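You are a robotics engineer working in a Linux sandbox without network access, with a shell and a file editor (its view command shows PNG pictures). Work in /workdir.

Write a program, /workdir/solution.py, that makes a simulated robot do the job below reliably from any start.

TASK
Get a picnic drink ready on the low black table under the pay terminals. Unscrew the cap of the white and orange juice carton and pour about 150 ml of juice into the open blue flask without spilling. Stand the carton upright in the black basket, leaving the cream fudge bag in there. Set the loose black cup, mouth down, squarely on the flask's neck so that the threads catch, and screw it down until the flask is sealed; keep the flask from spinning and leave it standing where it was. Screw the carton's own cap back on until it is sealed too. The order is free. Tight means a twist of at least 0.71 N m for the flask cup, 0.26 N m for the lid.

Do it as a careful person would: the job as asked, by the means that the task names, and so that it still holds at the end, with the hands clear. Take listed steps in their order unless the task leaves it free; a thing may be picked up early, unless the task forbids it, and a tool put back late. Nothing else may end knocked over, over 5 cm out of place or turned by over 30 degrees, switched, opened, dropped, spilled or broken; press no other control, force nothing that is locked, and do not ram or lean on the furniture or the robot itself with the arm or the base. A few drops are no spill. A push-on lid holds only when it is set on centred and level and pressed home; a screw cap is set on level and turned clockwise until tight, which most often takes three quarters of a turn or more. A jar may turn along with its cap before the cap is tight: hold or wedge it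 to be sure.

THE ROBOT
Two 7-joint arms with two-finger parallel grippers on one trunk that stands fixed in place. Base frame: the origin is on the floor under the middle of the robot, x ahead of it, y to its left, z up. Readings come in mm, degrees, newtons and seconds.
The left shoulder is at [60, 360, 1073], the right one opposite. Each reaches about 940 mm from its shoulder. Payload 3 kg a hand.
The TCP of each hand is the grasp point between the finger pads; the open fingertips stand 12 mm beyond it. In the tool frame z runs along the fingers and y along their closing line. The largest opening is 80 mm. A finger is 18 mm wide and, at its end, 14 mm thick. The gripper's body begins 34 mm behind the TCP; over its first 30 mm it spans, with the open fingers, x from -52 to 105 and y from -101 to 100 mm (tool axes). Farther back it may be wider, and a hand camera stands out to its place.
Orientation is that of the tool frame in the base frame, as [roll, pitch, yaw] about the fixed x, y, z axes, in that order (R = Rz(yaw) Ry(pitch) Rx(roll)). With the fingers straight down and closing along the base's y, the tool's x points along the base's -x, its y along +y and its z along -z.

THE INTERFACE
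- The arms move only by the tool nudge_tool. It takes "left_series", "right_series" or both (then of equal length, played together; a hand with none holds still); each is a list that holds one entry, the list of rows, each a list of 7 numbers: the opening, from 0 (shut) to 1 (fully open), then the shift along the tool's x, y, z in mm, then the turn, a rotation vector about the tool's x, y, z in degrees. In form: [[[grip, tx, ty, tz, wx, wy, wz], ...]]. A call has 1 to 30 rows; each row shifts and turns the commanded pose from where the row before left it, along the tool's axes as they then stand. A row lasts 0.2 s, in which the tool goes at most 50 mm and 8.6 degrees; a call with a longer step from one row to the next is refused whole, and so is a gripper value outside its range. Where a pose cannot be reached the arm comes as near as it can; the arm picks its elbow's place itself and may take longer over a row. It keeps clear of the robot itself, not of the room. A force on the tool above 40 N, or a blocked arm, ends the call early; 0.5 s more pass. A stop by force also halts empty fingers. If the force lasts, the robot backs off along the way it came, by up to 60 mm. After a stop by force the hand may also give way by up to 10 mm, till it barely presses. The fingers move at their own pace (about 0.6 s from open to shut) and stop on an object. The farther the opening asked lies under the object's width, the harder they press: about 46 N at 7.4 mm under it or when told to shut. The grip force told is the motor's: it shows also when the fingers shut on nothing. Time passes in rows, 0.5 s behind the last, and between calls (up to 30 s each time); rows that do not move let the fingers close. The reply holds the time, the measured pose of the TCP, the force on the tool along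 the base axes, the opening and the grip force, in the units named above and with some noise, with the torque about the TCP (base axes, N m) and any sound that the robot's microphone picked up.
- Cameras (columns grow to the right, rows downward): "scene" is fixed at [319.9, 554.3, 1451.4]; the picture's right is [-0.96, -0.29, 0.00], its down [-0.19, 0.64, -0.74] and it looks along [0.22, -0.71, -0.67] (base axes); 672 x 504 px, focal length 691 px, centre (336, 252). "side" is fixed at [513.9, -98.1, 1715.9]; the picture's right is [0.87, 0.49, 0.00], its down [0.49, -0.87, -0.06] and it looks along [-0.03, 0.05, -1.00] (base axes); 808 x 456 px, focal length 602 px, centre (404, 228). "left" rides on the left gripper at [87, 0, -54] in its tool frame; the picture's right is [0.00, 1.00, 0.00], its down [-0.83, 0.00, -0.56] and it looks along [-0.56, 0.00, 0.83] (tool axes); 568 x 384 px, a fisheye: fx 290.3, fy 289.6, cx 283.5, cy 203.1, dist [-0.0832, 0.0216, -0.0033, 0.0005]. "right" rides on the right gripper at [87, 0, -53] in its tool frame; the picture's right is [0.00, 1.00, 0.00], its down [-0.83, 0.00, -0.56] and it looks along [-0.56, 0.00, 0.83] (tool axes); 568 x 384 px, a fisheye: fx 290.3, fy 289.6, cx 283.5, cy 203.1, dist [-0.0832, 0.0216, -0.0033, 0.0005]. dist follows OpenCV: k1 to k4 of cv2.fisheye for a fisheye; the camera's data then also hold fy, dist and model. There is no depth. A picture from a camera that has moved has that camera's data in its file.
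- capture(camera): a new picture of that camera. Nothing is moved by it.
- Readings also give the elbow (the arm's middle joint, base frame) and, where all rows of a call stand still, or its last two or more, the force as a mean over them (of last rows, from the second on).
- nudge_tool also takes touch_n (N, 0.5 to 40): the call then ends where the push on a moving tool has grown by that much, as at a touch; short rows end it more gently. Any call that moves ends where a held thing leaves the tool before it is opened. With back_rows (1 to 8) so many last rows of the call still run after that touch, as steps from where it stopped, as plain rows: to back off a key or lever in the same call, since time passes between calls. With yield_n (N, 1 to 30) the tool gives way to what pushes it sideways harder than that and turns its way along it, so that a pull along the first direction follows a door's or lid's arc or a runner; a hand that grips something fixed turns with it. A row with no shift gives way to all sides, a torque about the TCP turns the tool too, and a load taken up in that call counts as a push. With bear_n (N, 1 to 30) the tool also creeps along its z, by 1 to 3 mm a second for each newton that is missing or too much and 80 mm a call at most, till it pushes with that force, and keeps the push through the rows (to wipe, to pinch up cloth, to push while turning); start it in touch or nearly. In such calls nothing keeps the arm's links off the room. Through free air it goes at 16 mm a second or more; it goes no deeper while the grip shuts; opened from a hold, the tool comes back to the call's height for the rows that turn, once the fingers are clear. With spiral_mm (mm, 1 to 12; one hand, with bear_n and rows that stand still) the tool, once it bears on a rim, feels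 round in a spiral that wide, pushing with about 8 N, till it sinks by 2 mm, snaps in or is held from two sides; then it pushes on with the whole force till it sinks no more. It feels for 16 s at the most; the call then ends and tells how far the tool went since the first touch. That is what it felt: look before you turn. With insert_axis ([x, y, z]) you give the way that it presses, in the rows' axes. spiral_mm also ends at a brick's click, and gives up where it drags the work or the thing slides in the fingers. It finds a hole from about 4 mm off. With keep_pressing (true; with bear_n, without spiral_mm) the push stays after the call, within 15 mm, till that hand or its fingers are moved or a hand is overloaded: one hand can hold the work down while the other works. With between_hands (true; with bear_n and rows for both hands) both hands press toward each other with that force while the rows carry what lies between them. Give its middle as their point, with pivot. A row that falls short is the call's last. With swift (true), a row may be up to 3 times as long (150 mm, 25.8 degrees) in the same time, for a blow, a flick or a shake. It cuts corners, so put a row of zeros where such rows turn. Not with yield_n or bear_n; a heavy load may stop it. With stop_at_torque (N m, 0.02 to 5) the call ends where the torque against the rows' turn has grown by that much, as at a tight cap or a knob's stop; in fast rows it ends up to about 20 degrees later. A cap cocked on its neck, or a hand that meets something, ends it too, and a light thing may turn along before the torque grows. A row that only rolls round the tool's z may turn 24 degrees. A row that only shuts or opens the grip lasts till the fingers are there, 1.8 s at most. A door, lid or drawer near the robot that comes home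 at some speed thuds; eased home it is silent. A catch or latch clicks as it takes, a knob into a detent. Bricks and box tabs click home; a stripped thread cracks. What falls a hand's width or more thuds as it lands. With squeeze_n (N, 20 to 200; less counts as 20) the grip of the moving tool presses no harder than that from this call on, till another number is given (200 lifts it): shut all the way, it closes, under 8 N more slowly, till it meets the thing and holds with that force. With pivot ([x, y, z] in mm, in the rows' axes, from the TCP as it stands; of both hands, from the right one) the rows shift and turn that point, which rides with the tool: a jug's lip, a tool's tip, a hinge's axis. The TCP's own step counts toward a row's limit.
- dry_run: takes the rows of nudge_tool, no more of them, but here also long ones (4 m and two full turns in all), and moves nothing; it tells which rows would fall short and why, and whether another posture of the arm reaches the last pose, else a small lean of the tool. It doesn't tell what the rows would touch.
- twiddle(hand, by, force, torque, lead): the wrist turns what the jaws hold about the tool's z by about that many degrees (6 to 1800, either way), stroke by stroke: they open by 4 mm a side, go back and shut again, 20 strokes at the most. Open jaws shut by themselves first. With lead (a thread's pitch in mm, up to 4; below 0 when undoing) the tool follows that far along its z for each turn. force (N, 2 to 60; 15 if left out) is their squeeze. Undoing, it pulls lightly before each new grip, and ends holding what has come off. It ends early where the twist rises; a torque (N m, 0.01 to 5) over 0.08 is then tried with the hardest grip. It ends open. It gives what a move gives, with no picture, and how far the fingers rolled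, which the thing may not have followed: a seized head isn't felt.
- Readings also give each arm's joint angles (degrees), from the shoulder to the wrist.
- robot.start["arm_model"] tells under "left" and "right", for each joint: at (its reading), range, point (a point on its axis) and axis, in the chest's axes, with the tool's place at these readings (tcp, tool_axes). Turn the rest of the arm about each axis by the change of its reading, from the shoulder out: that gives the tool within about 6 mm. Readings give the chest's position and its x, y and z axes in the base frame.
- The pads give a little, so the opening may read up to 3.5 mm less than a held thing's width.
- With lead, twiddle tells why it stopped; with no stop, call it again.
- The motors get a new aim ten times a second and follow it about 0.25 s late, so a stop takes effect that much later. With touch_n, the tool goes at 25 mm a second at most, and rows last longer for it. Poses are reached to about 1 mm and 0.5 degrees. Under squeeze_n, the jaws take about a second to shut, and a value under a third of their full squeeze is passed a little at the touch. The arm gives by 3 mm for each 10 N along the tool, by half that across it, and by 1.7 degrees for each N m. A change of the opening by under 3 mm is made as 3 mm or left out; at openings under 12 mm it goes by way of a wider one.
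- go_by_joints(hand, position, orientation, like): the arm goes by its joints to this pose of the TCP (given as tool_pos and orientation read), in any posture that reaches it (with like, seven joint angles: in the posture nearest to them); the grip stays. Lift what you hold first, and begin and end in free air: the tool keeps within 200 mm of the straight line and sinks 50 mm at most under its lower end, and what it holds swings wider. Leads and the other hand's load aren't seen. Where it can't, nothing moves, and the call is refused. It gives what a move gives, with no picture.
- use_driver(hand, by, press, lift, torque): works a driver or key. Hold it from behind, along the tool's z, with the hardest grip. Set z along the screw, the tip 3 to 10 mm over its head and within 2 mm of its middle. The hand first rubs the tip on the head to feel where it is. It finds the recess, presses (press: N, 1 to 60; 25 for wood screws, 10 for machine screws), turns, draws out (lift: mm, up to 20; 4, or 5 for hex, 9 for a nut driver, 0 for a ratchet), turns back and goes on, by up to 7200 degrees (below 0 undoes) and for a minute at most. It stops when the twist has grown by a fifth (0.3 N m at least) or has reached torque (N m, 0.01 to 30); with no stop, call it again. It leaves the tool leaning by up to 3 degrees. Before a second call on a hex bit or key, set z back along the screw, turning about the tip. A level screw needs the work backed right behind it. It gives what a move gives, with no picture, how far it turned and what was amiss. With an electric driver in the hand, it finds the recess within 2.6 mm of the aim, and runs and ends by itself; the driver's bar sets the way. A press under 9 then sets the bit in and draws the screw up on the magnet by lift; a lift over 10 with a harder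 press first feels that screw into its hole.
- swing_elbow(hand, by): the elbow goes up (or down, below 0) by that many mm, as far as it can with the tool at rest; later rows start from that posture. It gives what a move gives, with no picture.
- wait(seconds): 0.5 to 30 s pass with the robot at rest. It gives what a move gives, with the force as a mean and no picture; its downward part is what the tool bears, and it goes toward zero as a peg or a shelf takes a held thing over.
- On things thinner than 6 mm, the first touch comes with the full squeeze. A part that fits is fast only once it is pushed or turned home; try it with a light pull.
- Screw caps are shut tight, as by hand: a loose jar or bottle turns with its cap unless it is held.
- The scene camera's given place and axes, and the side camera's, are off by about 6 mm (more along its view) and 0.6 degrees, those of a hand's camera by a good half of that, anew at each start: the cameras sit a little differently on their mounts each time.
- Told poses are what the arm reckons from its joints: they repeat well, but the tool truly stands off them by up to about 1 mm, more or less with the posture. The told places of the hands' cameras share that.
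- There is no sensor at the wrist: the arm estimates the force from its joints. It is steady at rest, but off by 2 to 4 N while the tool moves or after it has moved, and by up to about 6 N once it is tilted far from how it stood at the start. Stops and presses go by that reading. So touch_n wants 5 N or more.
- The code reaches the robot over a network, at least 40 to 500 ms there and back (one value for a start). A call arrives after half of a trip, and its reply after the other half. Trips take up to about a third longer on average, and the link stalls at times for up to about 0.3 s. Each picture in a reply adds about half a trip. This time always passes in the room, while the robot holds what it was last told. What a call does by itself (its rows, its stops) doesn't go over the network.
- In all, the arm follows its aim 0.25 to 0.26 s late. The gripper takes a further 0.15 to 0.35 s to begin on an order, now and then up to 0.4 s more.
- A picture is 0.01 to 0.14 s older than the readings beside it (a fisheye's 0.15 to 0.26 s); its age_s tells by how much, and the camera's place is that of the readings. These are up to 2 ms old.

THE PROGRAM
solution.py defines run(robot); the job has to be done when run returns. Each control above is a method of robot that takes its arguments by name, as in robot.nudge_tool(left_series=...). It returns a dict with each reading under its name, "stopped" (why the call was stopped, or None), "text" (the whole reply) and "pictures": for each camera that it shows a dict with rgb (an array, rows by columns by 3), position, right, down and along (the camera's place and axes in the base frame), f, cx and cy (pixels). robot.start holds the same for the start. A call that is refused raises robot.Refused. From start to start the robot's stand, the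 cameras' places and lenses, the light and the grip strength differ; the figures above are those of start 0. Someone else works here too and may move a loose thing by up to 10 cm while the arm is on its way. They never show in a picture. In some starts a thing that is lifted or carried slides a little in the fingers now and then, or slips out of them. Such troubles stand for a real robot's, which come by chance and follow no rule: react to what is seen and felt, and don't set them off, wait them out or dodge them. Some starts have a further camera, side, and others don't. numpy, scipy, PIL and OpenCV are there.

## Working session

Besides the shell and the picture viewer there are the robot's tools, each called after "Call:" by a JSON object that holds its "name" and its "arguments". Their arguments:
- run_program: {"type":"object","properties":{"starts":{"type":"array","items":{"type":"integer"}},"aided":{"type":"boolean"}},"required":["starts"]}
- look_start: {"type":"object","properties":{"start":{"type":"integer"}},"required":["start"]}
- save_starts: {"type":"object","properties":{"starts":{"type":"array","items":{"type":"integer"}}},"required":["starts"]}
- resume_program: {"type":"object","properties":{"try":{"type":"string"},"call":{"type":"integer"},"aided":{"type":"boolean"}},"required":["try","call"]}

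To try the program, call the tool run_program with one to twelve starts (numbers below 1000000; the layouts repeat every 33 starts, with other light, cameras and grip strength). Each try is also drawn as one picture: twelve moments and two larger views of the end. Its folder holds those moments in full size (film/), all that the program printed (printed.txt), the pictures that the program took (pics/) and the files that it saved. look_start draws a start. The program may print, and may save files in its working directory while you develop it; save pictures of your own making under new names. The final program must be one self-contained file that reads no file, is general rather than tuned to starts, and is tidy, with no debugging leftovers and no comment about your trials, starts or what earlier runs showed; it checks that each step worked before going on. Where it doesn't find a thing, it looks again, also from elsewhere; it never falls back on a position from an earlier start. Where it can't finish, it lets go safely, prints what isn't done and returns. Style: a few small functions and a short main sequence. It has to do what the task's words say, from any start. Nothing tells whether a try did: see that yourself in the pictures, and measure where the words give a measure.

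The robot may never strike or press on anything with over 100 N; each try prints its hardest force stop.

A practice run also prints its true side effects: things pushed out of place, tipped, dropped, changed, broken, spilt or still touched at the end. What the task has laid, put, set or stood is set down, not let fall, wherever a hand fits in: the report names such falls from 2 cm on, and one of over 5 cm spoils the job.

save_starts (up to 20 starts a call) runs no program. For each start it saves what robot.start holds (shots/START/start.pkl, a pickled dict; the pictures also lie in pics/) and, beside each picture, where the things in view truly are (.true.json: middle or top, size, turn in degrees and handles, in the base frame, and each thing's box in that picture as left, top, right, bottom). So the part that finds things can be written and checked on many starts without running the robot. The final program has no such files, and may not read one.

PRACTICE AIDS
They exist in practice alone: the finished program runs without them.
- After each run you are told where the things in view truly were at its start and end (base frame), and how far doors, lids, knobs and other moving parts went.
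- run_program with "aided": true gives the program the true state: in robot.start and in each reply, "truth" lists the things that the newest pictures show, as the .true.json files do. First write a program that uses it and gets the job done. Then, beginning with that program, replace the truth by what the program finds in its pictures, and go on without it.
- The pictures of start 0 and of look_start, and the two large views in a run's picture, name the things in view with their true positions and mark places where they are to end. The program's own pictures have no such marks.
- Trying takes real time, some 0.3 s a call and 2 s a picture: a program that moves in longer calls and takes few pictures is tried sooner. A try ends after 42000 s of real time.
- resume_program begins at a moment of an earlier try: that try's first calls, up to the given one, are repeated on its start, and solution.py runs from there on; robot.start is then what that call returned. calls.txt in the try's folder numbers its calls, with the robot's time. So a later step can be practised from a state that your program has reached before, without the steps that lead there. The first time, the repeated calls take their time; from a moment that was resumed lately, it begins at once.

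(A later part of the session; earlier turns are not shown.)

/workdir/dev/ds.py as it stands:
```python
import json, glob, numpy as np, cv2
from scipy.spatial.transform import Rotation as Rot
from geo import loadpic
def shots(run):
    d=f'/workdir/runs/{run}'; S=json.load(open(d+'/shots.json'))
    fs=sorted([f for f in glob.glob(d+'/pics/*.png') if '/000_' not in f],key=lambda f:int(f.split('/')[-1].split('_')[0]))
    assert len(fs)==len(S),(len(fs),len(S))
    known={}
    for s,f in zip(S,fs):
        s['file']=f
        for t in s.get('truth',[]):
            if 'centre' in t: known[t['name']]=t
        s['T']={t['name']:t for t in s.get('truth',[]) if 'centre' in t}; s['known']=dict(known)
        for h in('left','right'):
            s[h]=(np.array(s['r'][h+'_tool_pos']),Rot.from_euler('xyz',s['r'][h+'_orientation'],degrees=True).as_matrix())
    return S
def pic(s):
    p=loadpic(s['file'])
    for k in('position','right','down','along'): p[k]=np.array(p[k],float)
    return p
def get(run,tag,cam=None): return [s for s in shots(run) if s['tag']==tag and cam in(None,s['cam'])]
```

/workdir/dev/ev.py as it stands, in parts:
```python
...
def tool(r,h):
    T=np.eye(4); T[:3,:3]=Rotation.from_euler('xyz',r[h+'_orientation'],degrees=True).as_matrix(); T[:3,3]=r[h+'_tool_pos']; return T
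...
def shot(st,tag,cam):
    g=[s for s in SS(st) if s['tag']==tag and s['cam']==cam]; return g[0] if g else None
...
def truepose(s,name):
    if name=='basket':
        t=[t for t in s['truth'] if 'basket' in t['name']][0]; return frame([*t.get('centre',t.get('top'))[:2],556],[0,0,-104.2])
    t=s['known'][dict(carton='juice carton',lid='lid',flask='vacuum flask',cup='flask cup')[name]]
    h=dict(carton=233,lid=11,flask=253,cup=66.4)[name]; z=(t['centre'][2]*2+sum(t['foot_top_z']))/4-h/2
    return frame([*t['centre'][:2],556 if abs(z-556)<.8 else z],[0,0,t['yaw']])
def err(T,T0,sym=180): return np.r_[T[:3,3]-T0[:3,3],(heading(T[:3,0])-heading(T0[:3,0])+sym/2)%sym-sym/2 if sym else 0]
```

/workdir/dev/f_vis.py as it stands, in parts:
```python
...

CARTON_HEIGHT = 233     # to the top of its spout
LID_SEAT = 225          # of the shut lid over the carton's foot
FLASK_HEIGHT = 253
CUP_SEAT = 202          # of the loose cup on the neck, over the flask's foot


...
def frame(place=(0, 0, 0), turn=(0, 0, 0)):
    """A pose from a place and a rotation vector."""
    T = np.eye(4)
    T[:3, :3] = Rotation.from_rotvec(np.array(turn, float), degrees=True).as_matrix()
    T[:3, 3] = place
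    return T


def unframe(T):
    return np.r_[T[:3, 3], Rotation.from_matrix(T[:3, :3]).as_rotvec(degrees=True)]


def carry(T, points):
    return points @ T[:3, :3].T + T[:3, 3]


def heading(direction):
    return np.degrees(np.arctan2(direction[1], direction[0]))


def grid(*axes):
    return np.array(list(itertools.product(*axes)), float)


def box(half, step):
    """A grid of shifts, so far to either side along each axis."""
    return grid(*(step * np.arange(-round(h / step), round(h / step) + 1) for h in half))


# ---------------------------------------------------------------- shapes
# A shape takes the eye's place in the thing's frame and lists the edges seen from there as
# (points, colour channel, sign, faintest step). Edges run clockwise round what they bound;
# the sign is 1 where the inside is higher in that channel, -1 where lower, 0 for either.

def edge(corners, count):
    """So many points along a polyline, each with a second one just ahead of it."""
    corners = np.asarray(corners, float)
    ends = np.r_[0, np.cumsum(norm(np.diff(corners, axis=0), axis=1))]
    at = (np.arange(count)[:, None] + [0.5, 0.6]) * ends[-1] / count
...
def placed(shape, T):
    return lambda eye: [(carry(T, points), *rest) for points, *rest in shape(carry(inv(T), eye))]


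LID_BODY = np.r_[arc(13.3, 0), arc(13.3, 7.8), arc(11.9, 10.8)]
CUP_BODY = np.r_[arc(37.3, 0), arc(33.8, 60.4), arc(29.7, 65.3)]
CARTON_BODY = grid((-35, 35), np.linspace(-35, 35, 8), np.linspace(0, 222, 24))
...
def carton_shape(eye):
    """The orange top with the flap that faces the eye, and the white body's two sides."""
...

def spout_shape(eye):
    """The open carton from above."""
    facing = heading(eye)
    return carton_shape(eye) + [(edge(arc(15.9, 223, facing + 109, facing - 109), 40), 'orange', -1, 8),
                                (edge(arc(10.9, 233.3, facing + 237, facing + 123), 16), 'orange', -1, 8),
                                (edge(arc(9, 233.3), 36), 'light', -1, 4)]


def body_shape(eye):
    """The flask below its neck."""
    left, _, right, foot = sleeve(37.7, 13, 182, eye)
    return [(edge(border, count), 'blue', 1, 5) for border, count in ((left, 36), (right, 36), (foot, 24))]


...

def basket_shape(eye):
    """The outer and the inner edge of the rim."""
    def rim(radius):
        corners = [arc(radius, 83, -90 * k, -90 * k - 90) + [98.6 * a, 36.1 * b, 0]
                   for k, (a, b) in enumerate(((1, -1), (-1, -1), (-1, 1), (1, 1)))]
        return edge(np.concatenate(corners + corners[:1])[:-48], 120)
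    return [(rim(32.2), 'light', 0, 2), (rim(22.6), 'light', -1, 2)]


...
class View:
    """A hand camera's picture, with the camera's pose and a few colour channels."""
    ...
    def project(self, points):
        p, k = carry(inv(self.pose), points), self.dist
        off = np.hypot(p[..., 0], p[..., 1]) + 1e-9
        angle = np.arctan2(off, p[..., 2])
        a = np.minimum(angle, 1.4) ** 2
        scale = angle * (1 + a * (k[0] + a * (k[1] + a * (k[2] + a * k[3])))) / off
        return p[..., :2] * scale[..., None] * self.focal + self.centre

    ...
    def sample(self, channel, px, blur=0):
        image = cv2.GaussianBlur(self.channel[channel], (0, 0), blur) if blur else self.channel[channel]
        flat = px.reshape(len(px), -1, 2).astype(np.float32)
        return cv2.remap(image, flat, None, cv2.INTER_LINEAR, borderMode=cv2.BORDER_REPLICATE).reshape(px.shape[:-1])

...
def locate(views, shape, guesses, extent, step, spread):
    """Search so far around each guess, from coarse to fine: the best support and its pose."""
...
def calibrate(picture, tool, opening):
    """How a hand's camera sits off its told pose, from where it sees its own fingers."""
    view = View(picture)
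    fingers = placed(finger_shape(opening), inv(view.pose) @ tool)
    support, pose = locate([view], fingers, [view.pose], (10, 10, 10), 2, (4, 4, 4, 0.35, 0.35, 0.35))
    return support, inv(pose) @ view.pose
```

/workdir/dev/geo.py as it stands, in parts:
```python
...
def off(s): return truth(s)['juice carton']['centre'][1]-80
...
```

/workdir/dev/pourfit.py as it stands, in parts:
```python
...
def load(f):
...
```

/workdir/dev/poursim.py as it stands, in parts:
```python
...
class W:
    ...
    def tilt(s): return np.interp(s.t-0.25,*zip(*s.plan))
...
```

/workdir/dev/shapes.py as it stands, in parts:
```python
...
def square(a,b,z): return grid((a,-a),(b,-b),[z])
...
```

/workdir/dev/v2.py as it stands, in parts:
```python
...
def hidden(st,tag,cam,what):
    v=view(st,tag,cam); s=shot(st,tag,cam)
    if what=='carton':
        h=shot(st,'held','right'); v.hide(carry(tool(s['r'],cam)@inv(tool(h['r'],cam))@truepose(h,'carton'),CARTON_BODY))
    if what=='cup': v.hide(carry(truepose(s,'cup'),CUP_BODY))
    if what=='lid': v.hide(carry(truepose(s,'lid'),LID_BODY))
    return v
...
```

```bash
cd /workdir/runs; for s in 6 7 8 12 15; do echo "== $s"; grep -A200 'stroke 0 left' 011_start$s/printed.txt | grep -v 'WALL\|flask cup\|vacuum' | sed 's/p\[.*o\[/o[/; s/q\[[^]]*\]//' | cut -c1-120 | tail -n 24; done; sed -n 1,12p 011_start10/calls.txt | cut -c1-200
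```

```text
== 6
     R [-1.4  0.   2. ] [ 0.14  0.15 -0.11] 72.8
257.9 stroke 4 left o[-179.8, -69.6, -118.3]  f[0.8 2.  3.6] m[-0.18  0.2   0.03] w71.5 gf64.5 stop=None
     R [-1.4 -1.6  2.4] [ 0.04  0.15 -0.06] 72.8
264.9 stroke 5 left o[179.6, -70.0, -117.6]  f[-0.4 -0.1  4.2] m[-0.46  0.05  0.42] w72.7 gf65.2 stop=None
     R [-2.3  1.3  1.4] [ 0.22  0.36 -0.3 ] 72.7
271.8 stroke 6 left o[-179.8, -69.8, -118.4]  f[-0.4 -1.1  1.9] m[-0.48 -0.13  0.33] w71.8 gf64.9 stop=None
     R [-1.8  1.6  1.1] [-0.01  0.08 -0.08] 72.7
   >> stopped in row 12 (left hand): the torque grew by the amount asked; the commanded pose is now the measured one
278.6 stroke 7 left o[179.3, -70.1, -114.1]  f[ 0.6 -1.  -0.1] m[-0.48  0.18 -0.1 ] w71.3 gf64.6 stop=stopped in row 12 
     R [-0.1  2.2  0.6] [-0.06 -0.07  0.19] 72.7
     az -117 L [-2.1  1.3  1.7] [-0.28  0.24  0.51] R [-0.02  0.22 -0.36]
     az -119 L [-2.4 -0.5  3.7] [-0.33  0.65  0.81] R [-0.06  0.08 -0.58]
   >> stopped in row 3 (left hand): the torque grew by the amount asked; the commanded pose is now the measured one
286.7 stroke 8 left o[-178.6, -70.0, -79.8]  f[-1.2  0.7 -1. ] m[-0.23 -0.15 -0.1 ] w72.7 gf64.3 stop=stopped in row 3 (
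     R [-2.5  1.   0.9] [0.   0.03 0.5 ] 72.4
     az -80 L [-1.4  1.2  0.9] [-0.31 -0.36  0.35] R [-0.01  0.06  0.11]
     az -82 L [-0.4  2.   3.6] [-0.23 -0.44  0.95] R [ 0.14  0.18 -0.59]
     az -84 L [3.1 1.3 6.6] [-0.59 -0.91  1.12] R [-0.02  0.08 -0.8 ]
     az -86 L [4.1 0.7 9.1] [-0.44 -0.84  1.26] R [-0.02  0.31 -0.81]
     az -88 L [ 3.2  0.4 10.2] [-0.5  -1.01  1.34] R [ 0.1   0.06 -0.88]
     az -90 L [ 4.6  0.  11.9] [-0.3  -0.92  1.33] R [-0.03  0.   -1.  ]
     az -92 L [ 5.2  0.1 12.5] [-0.46 -0.91  1.5 ] R [-0.14  0.1  -1.04]
     az -94 L [ 5.2  0.8 14. ] [-0.67 -0.87  1.43] R [-0.1  -0.14 -1.17]
300.3  right o[-158.2, -89.8, -29.0]  f[-0.8  1.6  1.2] m[0.08 0.16 0.07] w79.9 gf0.0 stop=None
== 7
331.2 stroke 4 left o[179.1, -70.1, -117.4]  f[-4.3 -0.5  6.9] m[ 0.41 -0.11  0.53] w72.2 gf46.8 stop=None
     R [ 0.5  4.  -3.9] [-0.24 -0.13  0.  ] 73.2
   >> stopped in row 11 (left hand): the torque grew by the amount asked; the commanded pose is now the measured one
340.2 stroke 5 left o[-178.8, -70.2, -113.3]  f[-2.1  0.6  3.6] m[ 0.25 -0.39  0.52] w72.8 gf46.9 stop=stopped in row 11
     R [-1.9  1.8 -3.8] [-0.16 -0.38  0.14] 73.2
     az -114 L [-4.5  1.   6. ] [ 0.06 -0.44  0.7 ] R [-0.06 -0.28 -0.02]
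     az -116 L [-4.9  0.1  4.9] [-0.12 -0.55  0.73] R [-0.09 -0.13 -0.01]
     az -118 L [-4.4 -0.9  6.6] [-0.29 -0.74  0.67] R [-0.1  -0.25 -0.03]
352.1 stroke 6 left o[179.3, -69.6, -117.5]  f[-3.6  1.7  6.6] m[ 0.51 -0.3   0.56] w71.6 gf46.7 stop=None
     R [-1.2  0.9 -3. ] [-0.08 -0.18  0.11] 73.2
   >> stopped in row 12 (left hand): the torque grew by the amount asked; the commanded pose is now the measured one
359.6 stroke 7 left o[179.2, -70.2, -115.9]  f[-2.5  1.   1.7] m[ 0.12 -0.17  0.34] w71.9 gf47.3 stop=stopped in row 12 
     R [-2.5  1.1 -3.7] [-0.28 -0.46  0.31] 72.8
     az -119 L [-5.5  1.   3.3] [-0.07 -0.01  0.65] R [-0.07 -0.36 -0.18]
   >> stopped in row 3 (left hand): the torque grew by the amount asked; the commanded pose is now the measured one
366.0 stroke 8 left o[-179.7, -70.1, -79.3]  f[-2.7  2.9  2.4] m[ 0.36 -0.12  0.01] w72.8 gf46.5 stop=stopped in row 3 (
     R [-1.2  0.7 -3.7] [-0.04 -0.28  0.48] 72.8
     az -81 L [-4.   1.9  4.5] [ 0.25 -0.22  0.45] R [-0.05 -0.4   0.03]
     az -83 L [-3.9  0.6  7.1] [ 0.3  -0.22  1.26] R [-0.18 -0.33 -0.72]
     az -85 L [-4.7  2.1 10.8] [ 0.18 -0.45  1.34] R [-0.2  -0.23 -0.77]
     az -87 L [-5.2  1.8 12.4] [ 0.31 -0.53  1.64] R [-0.21 -0.35 -1.04]
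     az -89 L [-6.4  1.5 14.1] [ 0.19 -0.49  1.74] R [-0.2  -0.37 -1.07]
     az -91 L [-4.8  1.  16.1] [ 0.31 -0.39  1.82] R [-0.22 -0.33 -1.13]
379.2  right o[-171.7, -89.6, -15.4]  f[-1.5  1.2 -3.5] m[-0.08 -0.31 -0.44] w80.0 gf0.1 stop=None
== 8
     R [-2.1 -0.6  3.1] [-0.27  0.06 -0.2 ] 72.6
334.4 stroke 6 left o[179.8, -69.7, -117.7]  f[ 1.5 -0.4  1.1] m[-0.03  0.39  0.01] w71.6 gf61.5 stop=None
     R [-2.2 -3.6  1.1] [-0.23 -0.29 -0.02] 72.6
   >> stopped in row 12 (left hand): the torque grew by the amount asked; the commanded pose is now the measured one
342.4 stroke 7 left o[179.5, -70.1, -113.9]  f[ 0.7 -2.6 -0.6] m[ 0.09  0.24 -0.5 ] w71.8 gf62.2 stop=stopped in row 12 
     R [-2.3 -2.8  0.9] [-0.19 -0.13  0.29] 72.6
     az -116 L [-0.3 -1.4  2.3] [0.07 0.73 0.03] R [-0.27 -0.06 -0.32]
     az -118 L [-0.7 -1.3  3.5] [0.   0.74 0.32] R [-0.32  0.08 -0.65]
   >> stopped in row 3 (left hand): the torque grew by the amount asked; the commanded pose is now the measured one
351.1 stroke 8 left o[-177.9, -70.2, -80.4]  f[ 2.7 -1.  -0.8] m[-0.07  0.09 -1.03] w72.6 gf61.9 stop=stopped in row 3 (
     R [ 0.5 -2.2  1. ] [-0.29 -0.25  0.72] 72.6
     az -80 L [ 3.1 -0.5  1.1] [-0.05 -0.25 -0.34] R [-0.15 -0.16  0.39]
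     az -82 L [ 3.9 -1.5  1.7] [-0.06 -0.47  0.61] R [-0.23 -0.21 -0.34]
     az -84 L [ 4.8 -1.4  3.2] [-0.42 -0.54  0.51] R [-0.16 -0.15 -0.59]
     az -86 L [ 5.3 -2.1  5.6] [-0.14 -1.2   0.81] R [-0.2  -0.08 -0.72]
     az -88 L [ 6.1 -2.2  8.4] [-0.14 -0.99  0.91] R [-0.26 -0.26 -0.83]
     az -90 L [ 5.1 -0.5 10.4] [ 0.01 -1.21  0.87] R [-0.19 -0.1  -0.82]
     az -92 L [ 3.5 -0.2 12.8] [-0.29 -1.17  1.05] R [-0.29 -0.12 -0.84]
     az -94 L [ 3.1  1.6 15.4] [-0.2  -1.06  1.31] R [-0.23  0.03 -0.92]
     az -96 L [ 4.7  0.6 18. ] [-0.09 -0.98  1.21] R [-0.22  0.   -1.05]
     az -98 L [ 2.8  0.6 19.8] [-0.18 -0.86  1.16] R [-0.2   0.14 -0.95]
     az -100 L [ 3.3  0.5 20.2] [-0.25 -0.85  1.15] R [-0.22  0.11 -0.97]
     az -102 L [ 4.  -0.5 22.2] [-0.22 -0.36  1.45] R [-0.33 -0.42 -1.18]
373.7  right o[173.9, -89.8, -0.4]  f[ 0.8 -1.3  1.1] m[-0.22 -0.16  0.1 ] w79.9 gf0.0 stop=None
== 12
     az -111 L [-4.5  7.3 14.6] [0.02 0.54 0.32] R [-0.01  0.02  0.07]
     az -113 L [-4.1  7.4 17.7] [0.38 0.57 0.29] R [-0.03 -0.03  0.12]
     az -115 L [-4.4  7.2 17.4] [0.25 0.47 0.53] R [-0.03 -0.17  0.14]
     az -117 L [-3.7  6.3 18.4] [0.19 0.64 0.41] R [-0.04 -0.05  0.19]
   >> stopped in row 12 (left hand): the torque grew by the amount asked; the commanded pose is now the measured one
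286.3 stroke 7 left o[-176.8, -70.2, -120.0]  f[-3.1  7.9  0.9] m[-0.14 -0.38  0.48] w71.5 gf56.8 stop=stopped in row 12
     R [ 1.1 -3.9  2.3] [-0.13 -0.03 -0.08] 72.8
     az -119 L [-3.4  7.3  3.8] [-0.27 -0.8   1.02] R [-0.06  0.12 -0.55]
   >> stopped in row 3 (left hand): the torque grew by the amount asked; the commanded pose is now the measured one
292.6 stroke 8 left o[178.0, -69.4, -76.2]  f[-3.1  8.   2.5] m[ 0.19 -0.12 -0.43] w72.5 gf56.8 stop=stopped in row 3 (l
     R [ 0.5 -4.5  2.4] [-0.02 -0.24  0.8 ] 72.5
     az -80 L [-4.2  7.4  4.2] [0.37 0.14 0.21] R [-0.05 -0.25  0.17]
     az -82 L [-6.5  8.2  6.2] [0.46 0.3  0.98] R [-0.14 -0.03 -0.46]
     az -84 L [-7.7  8.4 10. ] [0.32 0.75 1.11] R [-0.07 -0.19 -0.47]
     az -86 L [-7.1  8.  10. ] [0.16 0.81 1.2 ] R [-0.18 -0.24 -0.75]
     az -88 L [-8.7  8.4 13.4] [0.38 1.12 1.49] R [-0.08 -0.21 -0.85]
     az -90 L [-8.6  7.7 13. ] [0.16 0.88 1.26] R [-0.08 -0.08 -0.85]
     az -92 L [-8.1  5.8 13.2] [0.1  0.86 1.55] R [-0.09 -0.2  -1.04]
     az -94 L [-4.   6.4 13.2] [-0.12  0.65  1.57] R [-0.09 -0.2  -0.95]
     az -96 L [-4.9  5.5 14.5] [-0.12  0.66  1.6 ] R [ 0.01 -0.15 -0.92]
     az -98 L [-5.1  7.1 17.5] [0.29 0.45 1.57] R [ 0.14 -0.18 -0.99]
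     az -100 L [-4.1  4.5 17.4] [0.   0.51 1.67] R [-0.08 -0.25 -1.01]
     az -102 L [-4.2  3.5 16.6] [-0.08  0.06  2.4 ] R [-0.11 -0.05 -1.66]
310.6  right o[175.3, -89.6, -2.9]  f[ 0.5 -4.3  2.1] m[-0.03  0.06  0.35] w80.0 gf0.0 stop=None
== 15
303.4 stroke 6 left o[179.7, -70.1, -117.8]  f[-3.   1.3  6. ] m[ 0.07 -0.05  0.36] w72.5 gf47.2 stop=None
     R [-1.9  0.8 -0.7] [ 0.   -0.08 -0.12] 72.9
   >> stopped in row 12 (left hand): the torque grew by the amount asked; the commanded pose is now the measured one
310.2 stroke 7 left o[-179.8, -70.0, -112.7]  f[-0.9  0.7  3.2] m[ 0.01 -0.18 -0.17] w71.2 gf47.2 stop=stopped in row 12
     R [-2.6  0.4 -1.1] [-0.25 -0.28  0.43] 72.9
     az -114 L [-2.4  1.3  4.9] [ 0.11 -0.12  0.3 ] R [-0.16 -0.28 -0.05]
     az -116 L [-2.1  1.5  6.8] [ 0.08 -0.1   0.63] R [-0.12 -0.16 -0.46]
     az -118 L [-3.3  1.5  8.1] [ 0.01 -0.38  0.94] R [-0.19 -0.19 -0.64]
   >> stopped in row 3 (left hand): the torque grew by the amount asked; the commanded pose is now the measured one
319.7 stroke 8 left o[178.6, -69.9, -76.4]  f[-0.2  1.   4. ] m[ 0.27 -0.03 -0.21] w72.6 gf46.7 stop=stopped in row 3 (l
     R [-2.  -1.   0.3] [-0.31  0.26  0.46] 72.8
     az -80 L [-2.8  0.   6.4] [0.13 0.42 0.37] R [-0.26  0.   -0.08]
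     az -82 L [-4.6  0.6  8.6] [0.31 0.8  0.82] R [-0.33 -0.14 -0.51]
     az -84 L [-4.  -0.5  9.7] [0.16 1.11 1.07] R [-0.27 -0.25 -0.68]
     az -86 L [-5.5 -0.3 12.9] [0.18 1.42 1.02] R [-0.28 -0.26 -0.76]
     az -88 L [-6.9 -2.1 13.9] [0.18 1.37 1.15] R [-0.41 -0.16 -0.85]
     az -90 L [-6.5 -1.8 16.6] [0.04 1.56 1.2 ] R [-0.34 -0.23 -0.92]
     az -92 L [-7.8  0.2 19.5] [0.34 1.76 1.49] R [-0.33 -0.21 -1.06]
     az -94 L [-7.9 -1.4 21.1] [0.27 1.77 1.39] R [-0.34 -0.3  -1.  ]
     az -96 L [-8.  -0.1 23.5] [0.57 1.69 1.33] R [-0.35 -0.18 -0.97]
     az -98 L [-6.7 -1.8 23.6] [0.36 1.49 1.36] R [-0.33 -0.32 -1.06]
     az -100 L [-6.  -0.5 24.9] [0.51 1.37 1.4 ] R [-0.44 -0.16 -1.07]
     az -102 L [-5.2 -2.  25.5] [0.25 1.17 1.91] R [-0.24 -0.24 -1.44]
337.9  right o[-165.1, -89.5, -21.6]  f[-1.2 -0.9 -1.4] m[-0.24 -0.33  0.18] w80.0 gf0.0 stop=None
1 2.4 s nudge_tool
2 2.4 s capture
3 2.5 s capture
4 2.6 s capture
5 6.4 s go_by_joints
6 6.5 s capture
7 9.4 s nudge_tool
8 9.5 s capture
9 10.7 s nudge_tool
10 10.8 s capture
11 12.8 s nudge_tool
12 12.8 s capture
```

```bash
cd /workdir/dev; python3 - <<'E'
s=open('f_vis.py').read()
s=s.replace('''def box(half, step):
    """A grid of shifts, so far to either side along each axis."""
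    return grid(*(step * np.arange(-round(h / step), round(h / step) + 1) for h in half))
''','''def box(half, step):
    """A grid of shifts, so far to either side along each axis."""
    return grid(*(step * np.arange(-round(h / step), round(h / step) + 1) for h in half))


def around(T, half, step, turns=(0,)):
    return [frame(shift) @ T @ frame(turn=angle * Z) for shift in box(half, step) for angle in turns]


def aim(azimuth, dip, back=0, up=0, left=0, roll=0):
    """A tool pose that points this way with the camera on top, placed so far from the origin."""
    level = frame(turn=180 * (X + Z) / np.sqrt(2))
    return frame(turn=azimuth * Z) @ frame((-back, left, up), dip * Y) @ level @ frame(turn=roll * Z)
''')
s=s.replace('''def spout_shape(eye):''','''def capped_shape(eye):
    return carton_shape(eye) + placed(lid_shape, frame(LID_SEAT * Z))(eye)


def spout_shape(eye):''')
s=s.replace('''def basket_shape(eye):''','''def cupped_shape(eye):
    return body_shape(eye) + placed(cup_shape, frame(CUP_SEAT * Z))(eye)


def basket_shape(eye):''')
s=s.replace('''CARTON_HEIGHT = 233     # to the top of its spout
LID_SEAT = 225          # of the shut lid over the carton's foot
FLASK_HEIGHT = 253
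CUP_SEAT = 202          # of the loose cup on the neck, over the flask's foot
''','''LID_SEAT = 225          # of the shut lid, over the carton's foot
CUP_SEAT = 202          # of the loose cup on the neck, over the flask's foot
''')
open('f_vis.py','w').write(s)
E
cat > f_bot.py <<'E'


# ---------------------------------------------------------------- things

class Thing:
    """Something upright: how it looks, how big it is and where it last stood."""

    def __init__(self, name, shape, height, width=None, body=None, turns=()):
        self.name, self.shape, self.height, self.width, self.body, self.turns = name, shape, height, width, body, turns
        self.pose = None

    def stand(self, T):
        """Take on a pose, set upright under the top. A round thing has no turn."""
        turn = heading(T[:3, 0]) if self.turns else 0
        self.pose = frame(carry(T, self.height * Z) - self.height * Z, turn * Z)

    def station(self, T):
        """A pose given from the thing's foot, square with the side that faces the robot."""
        return frame(self.pose[:3, 3], ((heading(self.pose[:3, 0]) + 45) % 90 - 45) * Z) @ T

    def spot(self, view, shape):
        """Find the thing where it was, or as far off as someone may have moved it: how far it is off."""
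        near = locate([view], shape, [self.pose], (12, 12, 3), 3, STANDING)
        wide = locate([view], shape, around(self.pose, (80, 80, 0), 80, (0, *self.turns)), (40, 40, 0), 4, STANDING)
        support, T = near if near[0] > wide[0] - 0.12 else wide
        if support < SEEN:
            return np.inf
        before = self.pose[:3, 3]
        self.stand(T)
        return norm(self.pose[:3, 3] - before)


class Gauge:
    """How much juice has run out, judged from the weight that the hand loses.

    Weights compare only while the arm rests, so a model fills the gaps: the juice above the lip
    runs out at a rate that goes with its square. Many fillings and rates are tried side by side."""

    def __init__(self, time, tilt):
        self.filling, self.ease = grid(np.arange(100, 900, 2), np.geomspace(0.7e-3, 2.3e-3, 13)).T
        self.misfit = 8 * np.log(self.ease / 1.27e-3) ** 2
        self.left, self.time, self.tilt, self.weights = self.filling, time, tilt, []

    @staticmethod
    def kept(tilt):
        """The millilitres that stay below the lip at this tilt."""
        return 14.2 * np.clip(22 + np.linspace(14, 229, 100) / np.tan(np.radians(tilt)), 0, 66).mean()

    def left_at(self, time):
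        above = np.maximum(self.left - self.kept(self.tilt), 0)
        return self.left - above + above / (1 + self.ease * above * (time - self.time))

    def tip(self, time, tilt):
        self.left, self.time, self.tilt, self.weights = self.left_at(time), time, tilt, []

    def weigh(self, time, force):
        self.weights.append((force / JUICE_WEIGHT, self.left_at(time)))
        if len(self.weights) > 1:
            (read_before, left_before), (read, left) = self.weights[-2:]
            scatter = 1.4 + 0.05 * (left_before - left)
            miss = (read - read_before - (left_before - left)) / scatter
            self.misfit += 2.5 * np.log1p(miss ** 2 / 4) + np.log(scatter)

    def poured(self, time):
        return np.average(self.filling - self.left_at(time), weights=np.exp(self.misfit.min() - self.misfit))

    def safe_tilt(self, time):
        """The steepest tilt at which the fullest likely carton still pours gently."""
        fullest = self.left_at(time)[self.misfit < self.misfit.min() + 2].max()
        return max(tilt for tilt in np.arange(FIRST_TILT, LAST_TILT, 0.1) if self.kept(tilt) > fullest - 110)


# ---------------------------------------------------------------- arms

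class Trouble(Exception):
    """A step cannot be finished."""


class Slipped(Trouble):
    """A thing is not between the fingers where it should be."""


class Arm:
    """An arm with its camera and what it holds. Both arms share the newest readings."""

    def __init__(self, robot, side, readings):
        self.robot, self.side, self.readings = robot, side, readings
        self.opening, self.load, self.grasp = self['grip_width'], None, None
        support, mend = calibrate(readings['pictures'][side], self.pose, self.opening)
        self.mend = mend if support > SEEN else np.eye(4)

    def __getitem__(self, name):
        return np.array(self.readings[f'{self.side}_{name}'])

    @property
    def pose(self):
        return frame(self['tool_pos'], Rotation.from_euler('xyz', self['orientation'], degrees=True).as_rotvec(True))

    @property
    def time(self):
        return self.readings['time_s']

    @property
    def top(self):
        """The top of the held thing, in the tool's frame."""
        return carry(self.grasp, self.load.height * Z)

    def call(self, control, **arguments):
        """Work a control and keep its readings: why it was stopped, if it was."""
        reply = getattr(self.robot, control)(**arguments)
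        self.readings.update(reply)
        stop = reply.get('stopped') or ''
        if self.load and ('left the tool' in stop or self['grip_width'] < self.load.width - 8):
            name, self.load = self.load.name, None
            raise Slipped(f'the {name} slipped out of the fingers')
        return stop

    def play(self, rows, **options):
        rows = [[float(value) for value in (self.opening / 80, *row)] for row in rows]
        for first in range(0, len(rows), 30):
            stop = self.call('nudge_tool', **{f'{self.side}_series': [rows[first:first + 30]]}, **options)
            if stop:
                return stop
        return ''

    def rows(self, poses, pace=35):
        """Rows that lead through these poses in straight lines."""
        way = [self.pose]
        for goal in poses:
            start, step = way[-1], unframe(inv(way[-1]) @ goal)
            count = int(max(norm(step[:3]) / pace, norm(step[3:]) / 7)) + 1
            way += [start @ frame(*np.split(step * k / count, 2)) for k in range(1, count + 1)]
        return [unframe(inv(a) @ b) for a, b in zip(way, way[1:])]

    def move(self, *poses, pace=35):
        stop = self.play(self.rows(poses, pace) + [REST])
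        if stop:
            raise Trouble(f'the {self.side} hand was {stop}')

    def reach(self, *poses, pace=15):
        """Move, and make sure that the last pose is reached."""
        for way in (poses, poses[-1:]):
            self.move(*way, pace=pace)
            miss = unframe(inv(self.pose) @ poses[-1])
            if norm(miss[:3]) < 2.5 and norm(miss[3:]) < 2.5:
                return
        raise Trouble(f'the {self.side} hand cannot reach its place')

    def jump(self, T, posture):
        angles = Rotation.from_matrix(T[:3, :3]).as_euler('xyz', degrees=True)
        stop = self.call('go_by_joints', hand=self.side, position=T[:3, 3].tolist(), orientation=angles.tolist(),
                         like=posture)
        if stop:
            raise Trouble(f'the {self.side} arm was {stop}')

    def back_off(self, length):
        self.move(self.pose @ frame(-length * Z), pace=20)

    def grip(self, opening, **options):
        self.opening = opening
        self.play([REST], **options)

    def hold(self, thing, squeeze=200):
        self.grip(0, squeeze_n=squeeze)
        if abs(self['grip_width'] - thing.width) > 5:
            raise Slipped(f'the fingers did not close on the {thing.name}')
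        self.load, self.grasp = thing, inv(self.pose) @ thing.pose

    def release(self, opening=80):
        if self.load:
            self.load.stand(self.pose @ self.grasp)
        self.load = None
        self.grip(opening)

    def bring(self, T):
        """The tool pose, turned like T, that has the held thing's top at T."""
        return T @ frame(-self.top)

    def lower(self, T):
        """Sink to this pose and a little further, until a touch: how high over it the hand rests."""
        self.play(self.rows([frame(-7 * Z) @ T], pace=1.8), touch_n=6)
        return self.pose[2, 3] - T[2, 3]

    def look(self):
        """A new picture. The held thing is found in it again, in case it has slid, and then left out."""
        self.call('capture', camera=self.side)
        view = View(self.readings['pictures'][self.side], self.mend)
        if self.load:
            support, T = locate([view], self.load.shape, [self.pose @ self.grasp], (3, 3, 21), 3, HELD)
            if support > SEEN:
                self.grasp = frame(carry(inv(self.pose) @ T, self.load.height * Z) - self.top) @ self.grasp
            view.hide(carry(self.pose @ self.grasp, self.load.body))
        return view
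E
cat > f_const.py <<'E'
SEEN = 0.45
STANDING = (10, 10, 1.5, 0.3, 0.3, 10)
HELD = (2, 2, 5, 1, 1, 1)
JUICE_WEIGHT=0.0102
FIRST_TILT, LAST_TILT = 55, 112
REST=np.zeros(6)
E
cat > ev2.py <<'E'
from ev import *
exec(open('/workdir/dev/f_const.py').read()); exec(open('/workdir/dev/f_bot.py').read())
def things():
    return dict(carton=Thing('carton',carton_shape,233,66,CARTON_BODY,(-30,30)),lid=Thing('lid',lid_shape,11,26,LID_BODY),flask=Thing('flask',flask_shape,253,73),cup=Thing('cup',cup_shape,66,72,CUP_BODY),basket=Thing('basket',basket_shape,83,turns=(-18,-9,9,18)))
E
cat > v6.py <<'E'
from ev2 import *
from v2 import hidden
import sys
rng=np.random.default_rng(1)
CASES=[('carton850','right','carton',carton_shape,'',4),('carton765','right','carton',carton_shape,'',2),('lid870','left','carton',capped_shape,'',1.5),('lid830','left','carton',capped_shape,'',1.5),
('spout880','left','carton',spout_shape,'lid',1.5),('spout840','left','carton',spout_shape,'lid',1.5),('flask0','right','flask',flask_shape,'carton',1.5),('cup790','right','flask',flask_shape,'cup',1.5),
('cup700','right','cup',cup_shape,'',1.5),('cup610','right','cup',cup_shape,'',1.5),('body740','right','flask',cupped_shape,'',1.5),('body655','right','flask',cupped_shape,'',1.5),('far','left','flask',cupped_shape,'',1.5),('near','left','flask',cupped_shape,'',1.5),('basket','left','basket',basket_shape,'',1.5)]
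for tag,cam,name,shape,hide,dz in CASES:
    if len(sys.argv)>1 and tag not in sys.argv[1:]: continue
    N=[];W=[];t=0
    for st in range(5,17):
        s=shot(st,tag,cam)
        if not s or (st==10 and s['r']['time_s']>shot(st,'cup held','right')['r']['time_s']): continue
        v=hidden(st,tag,cam,hide); T0=truepose(s,name); sym=180 if name in('carton','basket') else 0; th=things()[name]
        if not sym: T0=frame(T0[:3,3])
        for out,r in((N,5),(W,rng.uniform(20,100))):
            a=rng.uniform(0,6.3); th.pose=frame([r*np.cos(a),r*np.sin(a),rng.uniform(-dz,dz)])@T0@frame(turn=rng.uniform(-2,2)*Z*(sym>0)); t0=time.time()
            d=th.spot(v,shape); t=max(t,time.time()-t0); out.append(err(th.pose,T0,sym) if d<1e9 else np.full(4,np.nan))
    N=np.array(N);W=np.array(W); print(f'{tag:10s}{name:6s} mean',np.nanmean(N,0),'sd',np.nanstd(N,0),'max %.1f'%np.nanmax(abs(N[:,:3])),'unseen',np.isnan(N[:,0]).sum(),'| moved bad',(abs(W[:,:2]).max(1)>4).sum(),'unseen',np.isnan(W[:,0]).sum(),'t %.1f'%t,flush=True)
E
time python3 v6.py
```

```text
carton850 carton mean [-1.07  0.19  2.59  0.36] sd [0.6  0.67 0.78 0.15] max 3.7 unseen 0 | moved bad 0 unseen 0 t 0.7
carton765 carton mean [-1.22  0.17  1.54  0.27] sd [0.39 0.78 0.65 0.17] max 3.2 unseen 0 | moved bad 0 unseen 0 t 0.8
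lid870    carton mean [ 0.39 -1.24 -1.21 -0.05] sd [0.63 0.68 0.75 0.25] max 2.7 unseen 0 | moved bad 0 unseen 0 t 1.0
lid830    carton mean [ 0.3  -1.06 -1.05 -0.08] sd [0.61 0.65 0.61 0.16] max 2.4 unseen 0 | moved bad 0 unseen 0 t 1.0
spout880  carton mean [ 0.88 -0.99 -0.87 -0.19] sd [1.21 1.11 1.02 0.42] max 3.5 unseen 0 | moved bad 0 unseen 0 t 1.2
spout840  carton mean [ 1.06 -0.83 -0.45 -0.24] sd [0.85 0.77 0.76 0.5 ] max 2.5 unseen 0 | moved bad 0 unseen 0 t 1.2
flask0    flask  mean [-0.93  0.46 -0.11  0.  ] sd [1.48 3.39 2.13 0.  ] max 6.2 unseen 0 | moved bad 2 unseen 0 t 0.4
cup790    flask  mean [-0.77  0.63  0.05  0.  ] sd [0.73 0.59 1.03 0.  ] max 2.0 unseen 0 | moved bad 0 unseen 0 t 0.4
cup700    cup    mean [ 0.87 -0.46 -1.23  0.  ] sd [1.54 0.67 1.5  0.  ] max 4.0 unseen 0 | moved bad 0 unseen 0 t 0.2
cup610    cup    mean [-0.01  0.23  0.31  0.  ] sd [0.53 0.84 0.32 0.  ] max 2.0 unseen 0 | moved bad 0 unseen 0 t 0.2
body740   flask  mean [-0.56  0.58  0.82  0.  ] sd [0.64 1.15 0.59 0.  ] max 2.9 unseen 0 | moved bad 0 unseen 0 t 0.4
body655   flask  mean [-0.98  0.56  3.1   0.  ] sd [0.77 0.77 1.9  0.  ] max 5.6 unseen 0 | moved bad 0 unseen 0 t 0.5
far       flask  mean [ 0.2  -1.15  0.24  0.  ] sd [0.98 0.84 1.3  0.  ] max 2.8 unseen 0 | moved bad 0 unseen 0 t 0.4
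near      flask  mean [ 0.28 -0.21 -0.01  0.  ] sd [1.02 0.95 1.69 0.  ] max 2.9 unseen 0 | moved bad 0 unseen 0 t 0.4
basket    basket mean [ 0.64 -1.95 -0.58 -0.25] sd [2.72 2.43 2.77 0.27] max 6.0 unseen 0 | moved bad 4 unseen 0 t 1.0
real	3m32.356s
user	3m31.007s
sys	0m0.479s
```

```bash
cd /workdir/dev; python3 - <<'E'
s=open('f_bot.py').read()
s=s.replace('''    def __init__(self, name, shape, height, width=None, body=None, turns=()):
        self.name, self.shape, self.height, self.width, self.body, self.turns = name, shape, height, width, body, turns
        self.pose = None
''','''    def __init__(self, name, shape, height, width=None, body=None, turns=(), spread=STANDING):
        self.name, self.shape, self.height, self.width = name, shape, height, width
        self.body, self.turns, self.spread, self.pose = body, turns, spread, None
''')
s=s.replace('''        near = locate([view], shape, [self.pose], (12, 12, 3), 3, STANDING)
        wide = locate([view], shape, around(self.pose, (80, 80, 0), 80, (0, *self.turns)), (40, 40, 0), 4, STANDING)
''','''        near = locate([view], shape, [self.pose], (12, 12, 0), 3, self.spread)
        wide = locate([view], shape, around(self.pose, (80, 80, 0), 80, (0, *self.turns)), (40, 40, 0), 4, self.spread)
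''')
open('f_bot.py','w').write(s)
s=open('ev2.py').read().replace("CARTON_BODY,(-30,30))","CARTON_BODY,(-30,30),(10,10,3,.4,.4,10))"); open('ev2.py','w').write(s)
E
sed -i 's/STANDING = .*/STANDING = (10, 10, 0.5, 0.3, 0.3, 10)/' f_const.py
(python3 v6.py carton850 carton765 lid830 spout840 flask0 > o1.txt &  python3 v6.py cup790 cup700 cup610 body740 body655 far near basket > o2.txt; wait); cat o1.txt o2.txt
```

```text
carton850 carton mean [-1.08  0.19  2.65  0.38] sd [0.73 0.69 0.7  0.17] max 3.9 unseen 0 | moved bad 0 unseen 0 t 0.6
carton765 carton mean [-1.2   0.19  1.53  0.27] sd [0.4  0.77 0.64 0.17] max 3.1 unseen 0 | moved bad 0 unseen 0 t 0.7
lid830    carton mean [ 0.29 -1.02 -0.99 -0.09] sd [0.61 0.64 0.56 0.16] max 2.3 unseen 0 | moved bad 0 unseen 0 t 0.7
spout840  carton mean [ 1.04 -0.79 -0.37 -0.27] sd [0.87 0.76 0.67 0.53] max 2.5 unseen 0 | moved bad 0 unseen 0 t 0.9
flask0    flask  mean [-0.89  0.29 -0.17  0.  ] sd [1.24 2.04 0.74 0.  ] max 3.5 unseen 0 | moved bad 1 unseen 0 t 0.2
cup790    flask  mean [-0.93  0.73  0.2   0.  ] sd [0.8  0.74 0.92 0.  ] max 2.2 unseen 0 | moved bad 0 unseen 0 t 0.3
cup700    cup    mean [ 0.36 -0.28 -0.14  0.  ] sd [1.21 0.77 0.88 0.  ] max 2.7 unseen 0 | moved bad 0 unseen 0 t 0.2
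cup610    cup    mean [0.16 0.26 0.   0.  ] sd [0.66 0.85 0.67 0.  ] max 2.0 unseen 0 | moved bad 0 unseen 0 t 0.1
body740   flask  mean [-0.32  0.53  0.47  0.  ] sd [0.9  1.12 0.62 0.  ] max 2.8 unseen 0 | moved bad 0 unseen 0 t 0.3
body655   flask  mean [-0.9   0.62 -0.1   0.  ] sd [0.75 0.8  0.61 0.  ] max 2.0 unseen 0 | moved bad 0 unseen 0 t 0.3
far       flask  mean [ 0.14 -1.42 -0.14  0.  ] sd [0.93 1.08 0.93 0.  ] max 3.3 unseen 0 | moved bad 0 unseen 0 t 0.2
near      flask  mean [ 0.34 -0.22 -0.07  0.  ] sd [0.97 1.17 0.6  0.  ] max 2.0 unseen 0 | moved bad 0 unseen 0 t 0.3
basket    basket mean [ 0.36 -1.64 -0.06 -0.23] sd [1.71 1.19 0.98 0.3 ] max 4.0 unseen 0 | moved bad 4 unseen 0 t 0.7
```

```bash
cd /workdir/dev; cat > v7.py <<'E'
from ev2 import *
from v2 import hidden
for st in range(5,17):
    o=[]
    for tag in('basket','hover'):
        s=shot(st,tag,'left'); v=view(st,tag,'left'); B=truepose(s,'basket'); h=shot(st,'held','right')
        v.hide(carry(tool(s['r'],'right')@inv(tool(h['r'],'right'))@truepose(h,'carton'),CARTON_BODY))
        pts=grid(np.arange(-100,101,4),np.arange(-32,33,4),np.arange(40,81,5)); px=v.project(carry(B,pts))
        light=v.sample('light',px); cl=v.sample('clear',px)>.5; d=light-np.median(light)
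        for th in(40,60,80):
            b=pts[cl&(d>th)]; o.append(f'{len(b):5d} {np.median(b[:,0]):4.0f} {np.percentile(b[:,0],5):4.0f}|')
        break
    # lid height
    for tag in('held','capped'):
        s=shot(st,tag,'right'); v=view(st,tag,'right'); C0=truepose(s,'carton')
        q,C=locate([v],carton_shape,[C0],(3,3,21),3,HELD); th=things()['carton']; th.stand(C)
        q2,Ld=locate([v],lid_shape,[th.pose@frame(LID_SEAT*Z)],(3,3,6),1.5,(1,1,3,.3,.3,1)); o.append(f'{tag} {q:.2f} {q2:.2f} {(inv(th.pose)@Ld)[:3,3]}')
    print(st,*o)
E
python3 v7.py
cat > v8.py <<'E'
from ev2 import *
for name,cam,tags in(('lid','left',('park','basket','spout880','spout840','spout805')),('cup','right',('cup held','cup790','cup875','cup864'))):
  for tag in tags:
    E=[]
    for st in range(5,17):
        s=shot(st,tag,cam)
        if not s or (st==10 and name=='cup' and tag!='cup held'): continue
        th=things()[name]; v=view(st,tag,cam); T=tool(s['r'],cam)
        if name=='lid': G=inv(aim(120,90,0,11))
        else: h=shot(st,'cup held',cam); G=inv(tool(h['r'],cam))@frame(truepose(h,'cup')[:3,3])
        q,U=locate([v],th.shape,[T@G],(3,3,21),3,HELD); t=s['known'][dict(lid='lid',cup='flask cup')[name]]
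        fresh=dict(lid='lid',cup='flask cup')[name] in s['T']
        E.append(np.r_[q,carry(U,th.height*Z)-t['centre']-th.height/2*Z if fresh else [np.nan]*3])
    E=np.array(E); ok=E[:,0]>SEEN; print(name,tag,'q',np.sort(E[:,0])[:4],'mean',np.nanmean(E[ok,1:],0),'sd',np.nanstd(E[ok,1:],0),'max',np.nanmax(abs(E[ok,1:]),0))
E
python3 v8.py 2>/dev/null
```

```text
5  2096   60   16|  1654   64   20|  1147   72   36| held 0.80 0.98 [  0.75  -0.04 225.1 ] capped 0.82 0.97 [  0.77  -0.08 225.09]
6  2272   60   12|  1916   60   16|  1361   68   24| held 0.78 0.98 [  0.85  -0.13 225.32] capped 0.80 0.82 [  0.05  -0.37 225.34]
7  2153   60   16|  1788   64   17|  1254   72   32| held 0.78 0.93 [  0.79  -0.05 225.09] capped 0.78 0.88 [  0.55  -0.12 225.17]
8  2151   60   16|  1761   64   16|  1272   72   28| held 0.82 0.67 [ -0.27  -0.18 224.96] capped 0.76 0.50 [ -4.36  -1.53 224.61]
9  2219   64   16|  1684   64   20|  1074   76   40| held 0.83 0.83 [ -0.32   0.1  224.95] capped 0.74 0.83 [  0.48  -0.1  225.57]
10  2201   60   16|  1787   64   16|  1297   68   32| held 0.80 0.88 [  0.31  -0.07 225.07] capped 0.43 0.65 [  1.76  -0.08 225.61]
11  2070   64   20|  1696   64   24|  1239   72   28| held 0.82 0.83 [ -0.08  -0.06 225.14] capped 0.85 0.90 [  0.66  -0.01 225.19]
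12  2105   64   20|  1751   64   20|  1313   72   28| held 0.82 0.76 [ -3.92  -1.4  224.79] capped 0.76 0.93 [  0.47  -0.17 225.3 ]
13  2106   62   16|  1738   64   20|  1282   72   28| held 0.80 0.97 [  0.51   0.02 224.87] capped 0.80 0.81 [ -3.79  -1.16 224.82]
14  2025   64   16|  1642   64   24|  1259   72   32| held 0.76 0.98 [  0.97   0.01 225.4 ] capped 0.67 0.97 [  1.41   0.01 225.73]
15  2123   60   16|  1714   64   20|  1234   72   36| held 0.70 0.90 [  0.52  -0.18 225.38] capped 0.64 0.97 [  1.4   -0.23 225.65]
16  2145   60   16|  1630   64   22|  1118   72   40| held 0.79 0.92 [  0.26  -0.17 225.14] capped 0.71 0.95 [  0.69  -0.11 225.36]
lid park q [0.85 0.87 0.92 0.92] mean [ 0.74  1.91 -0.62] sd [0.48 0.62 0.44] max [1.39 2.91 1.3 ]
lid basket q [0.87 0.88 0.88 0.88] mean [ 0.83  1.92 -0.71] sd [0.54 0.6  0.55] max [1.64 3.16 2.18]
lid spout880 q [0.27 0.5  0.52 0.57] mean [-0.45  1.16  1.52] sd [0.5  1.48 1.38] max [1.31 4.36 4.15]
lid spout840 q [0.4  0.42 0.43 0.45] mean [ 0.61 -1.13 -0.58] sd [0.7  0.88 0.98] max [1.52 2.72 2.09]
lid spout805 q [0.77 0.77 0.77 0.78] mean [ 0.05 -0.31  0.39] sd [0.43 0.58 0.44] max [1.17 1.   0.9 ]
cup cup held q [0.55 0.8  0.87 0.87] mean [-0.34  0.03  0.71] sd [0.54 0.36 1.61] max [0.99 0.58 5.98]
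cup cup790 q [0.52 0.82 0.85 0.88] mean [0.5  0.25 0.15] sd [0.74 0.34 1.03] max [2.4  0.96 2.71]
cup cup875 q [0.29 0.57 0.6  0.62] mean [ 0.51  0.59 -0.47] sd [1.05 0.69 0.92] max [2.79 1.71 2.25]
cup cup864 q [0.87 0.88 0.9  0.91] mean [-0.04  0.36  0.15] sd [0.58 0.51 0.49] max [1.36 1.14 1.  ]
```

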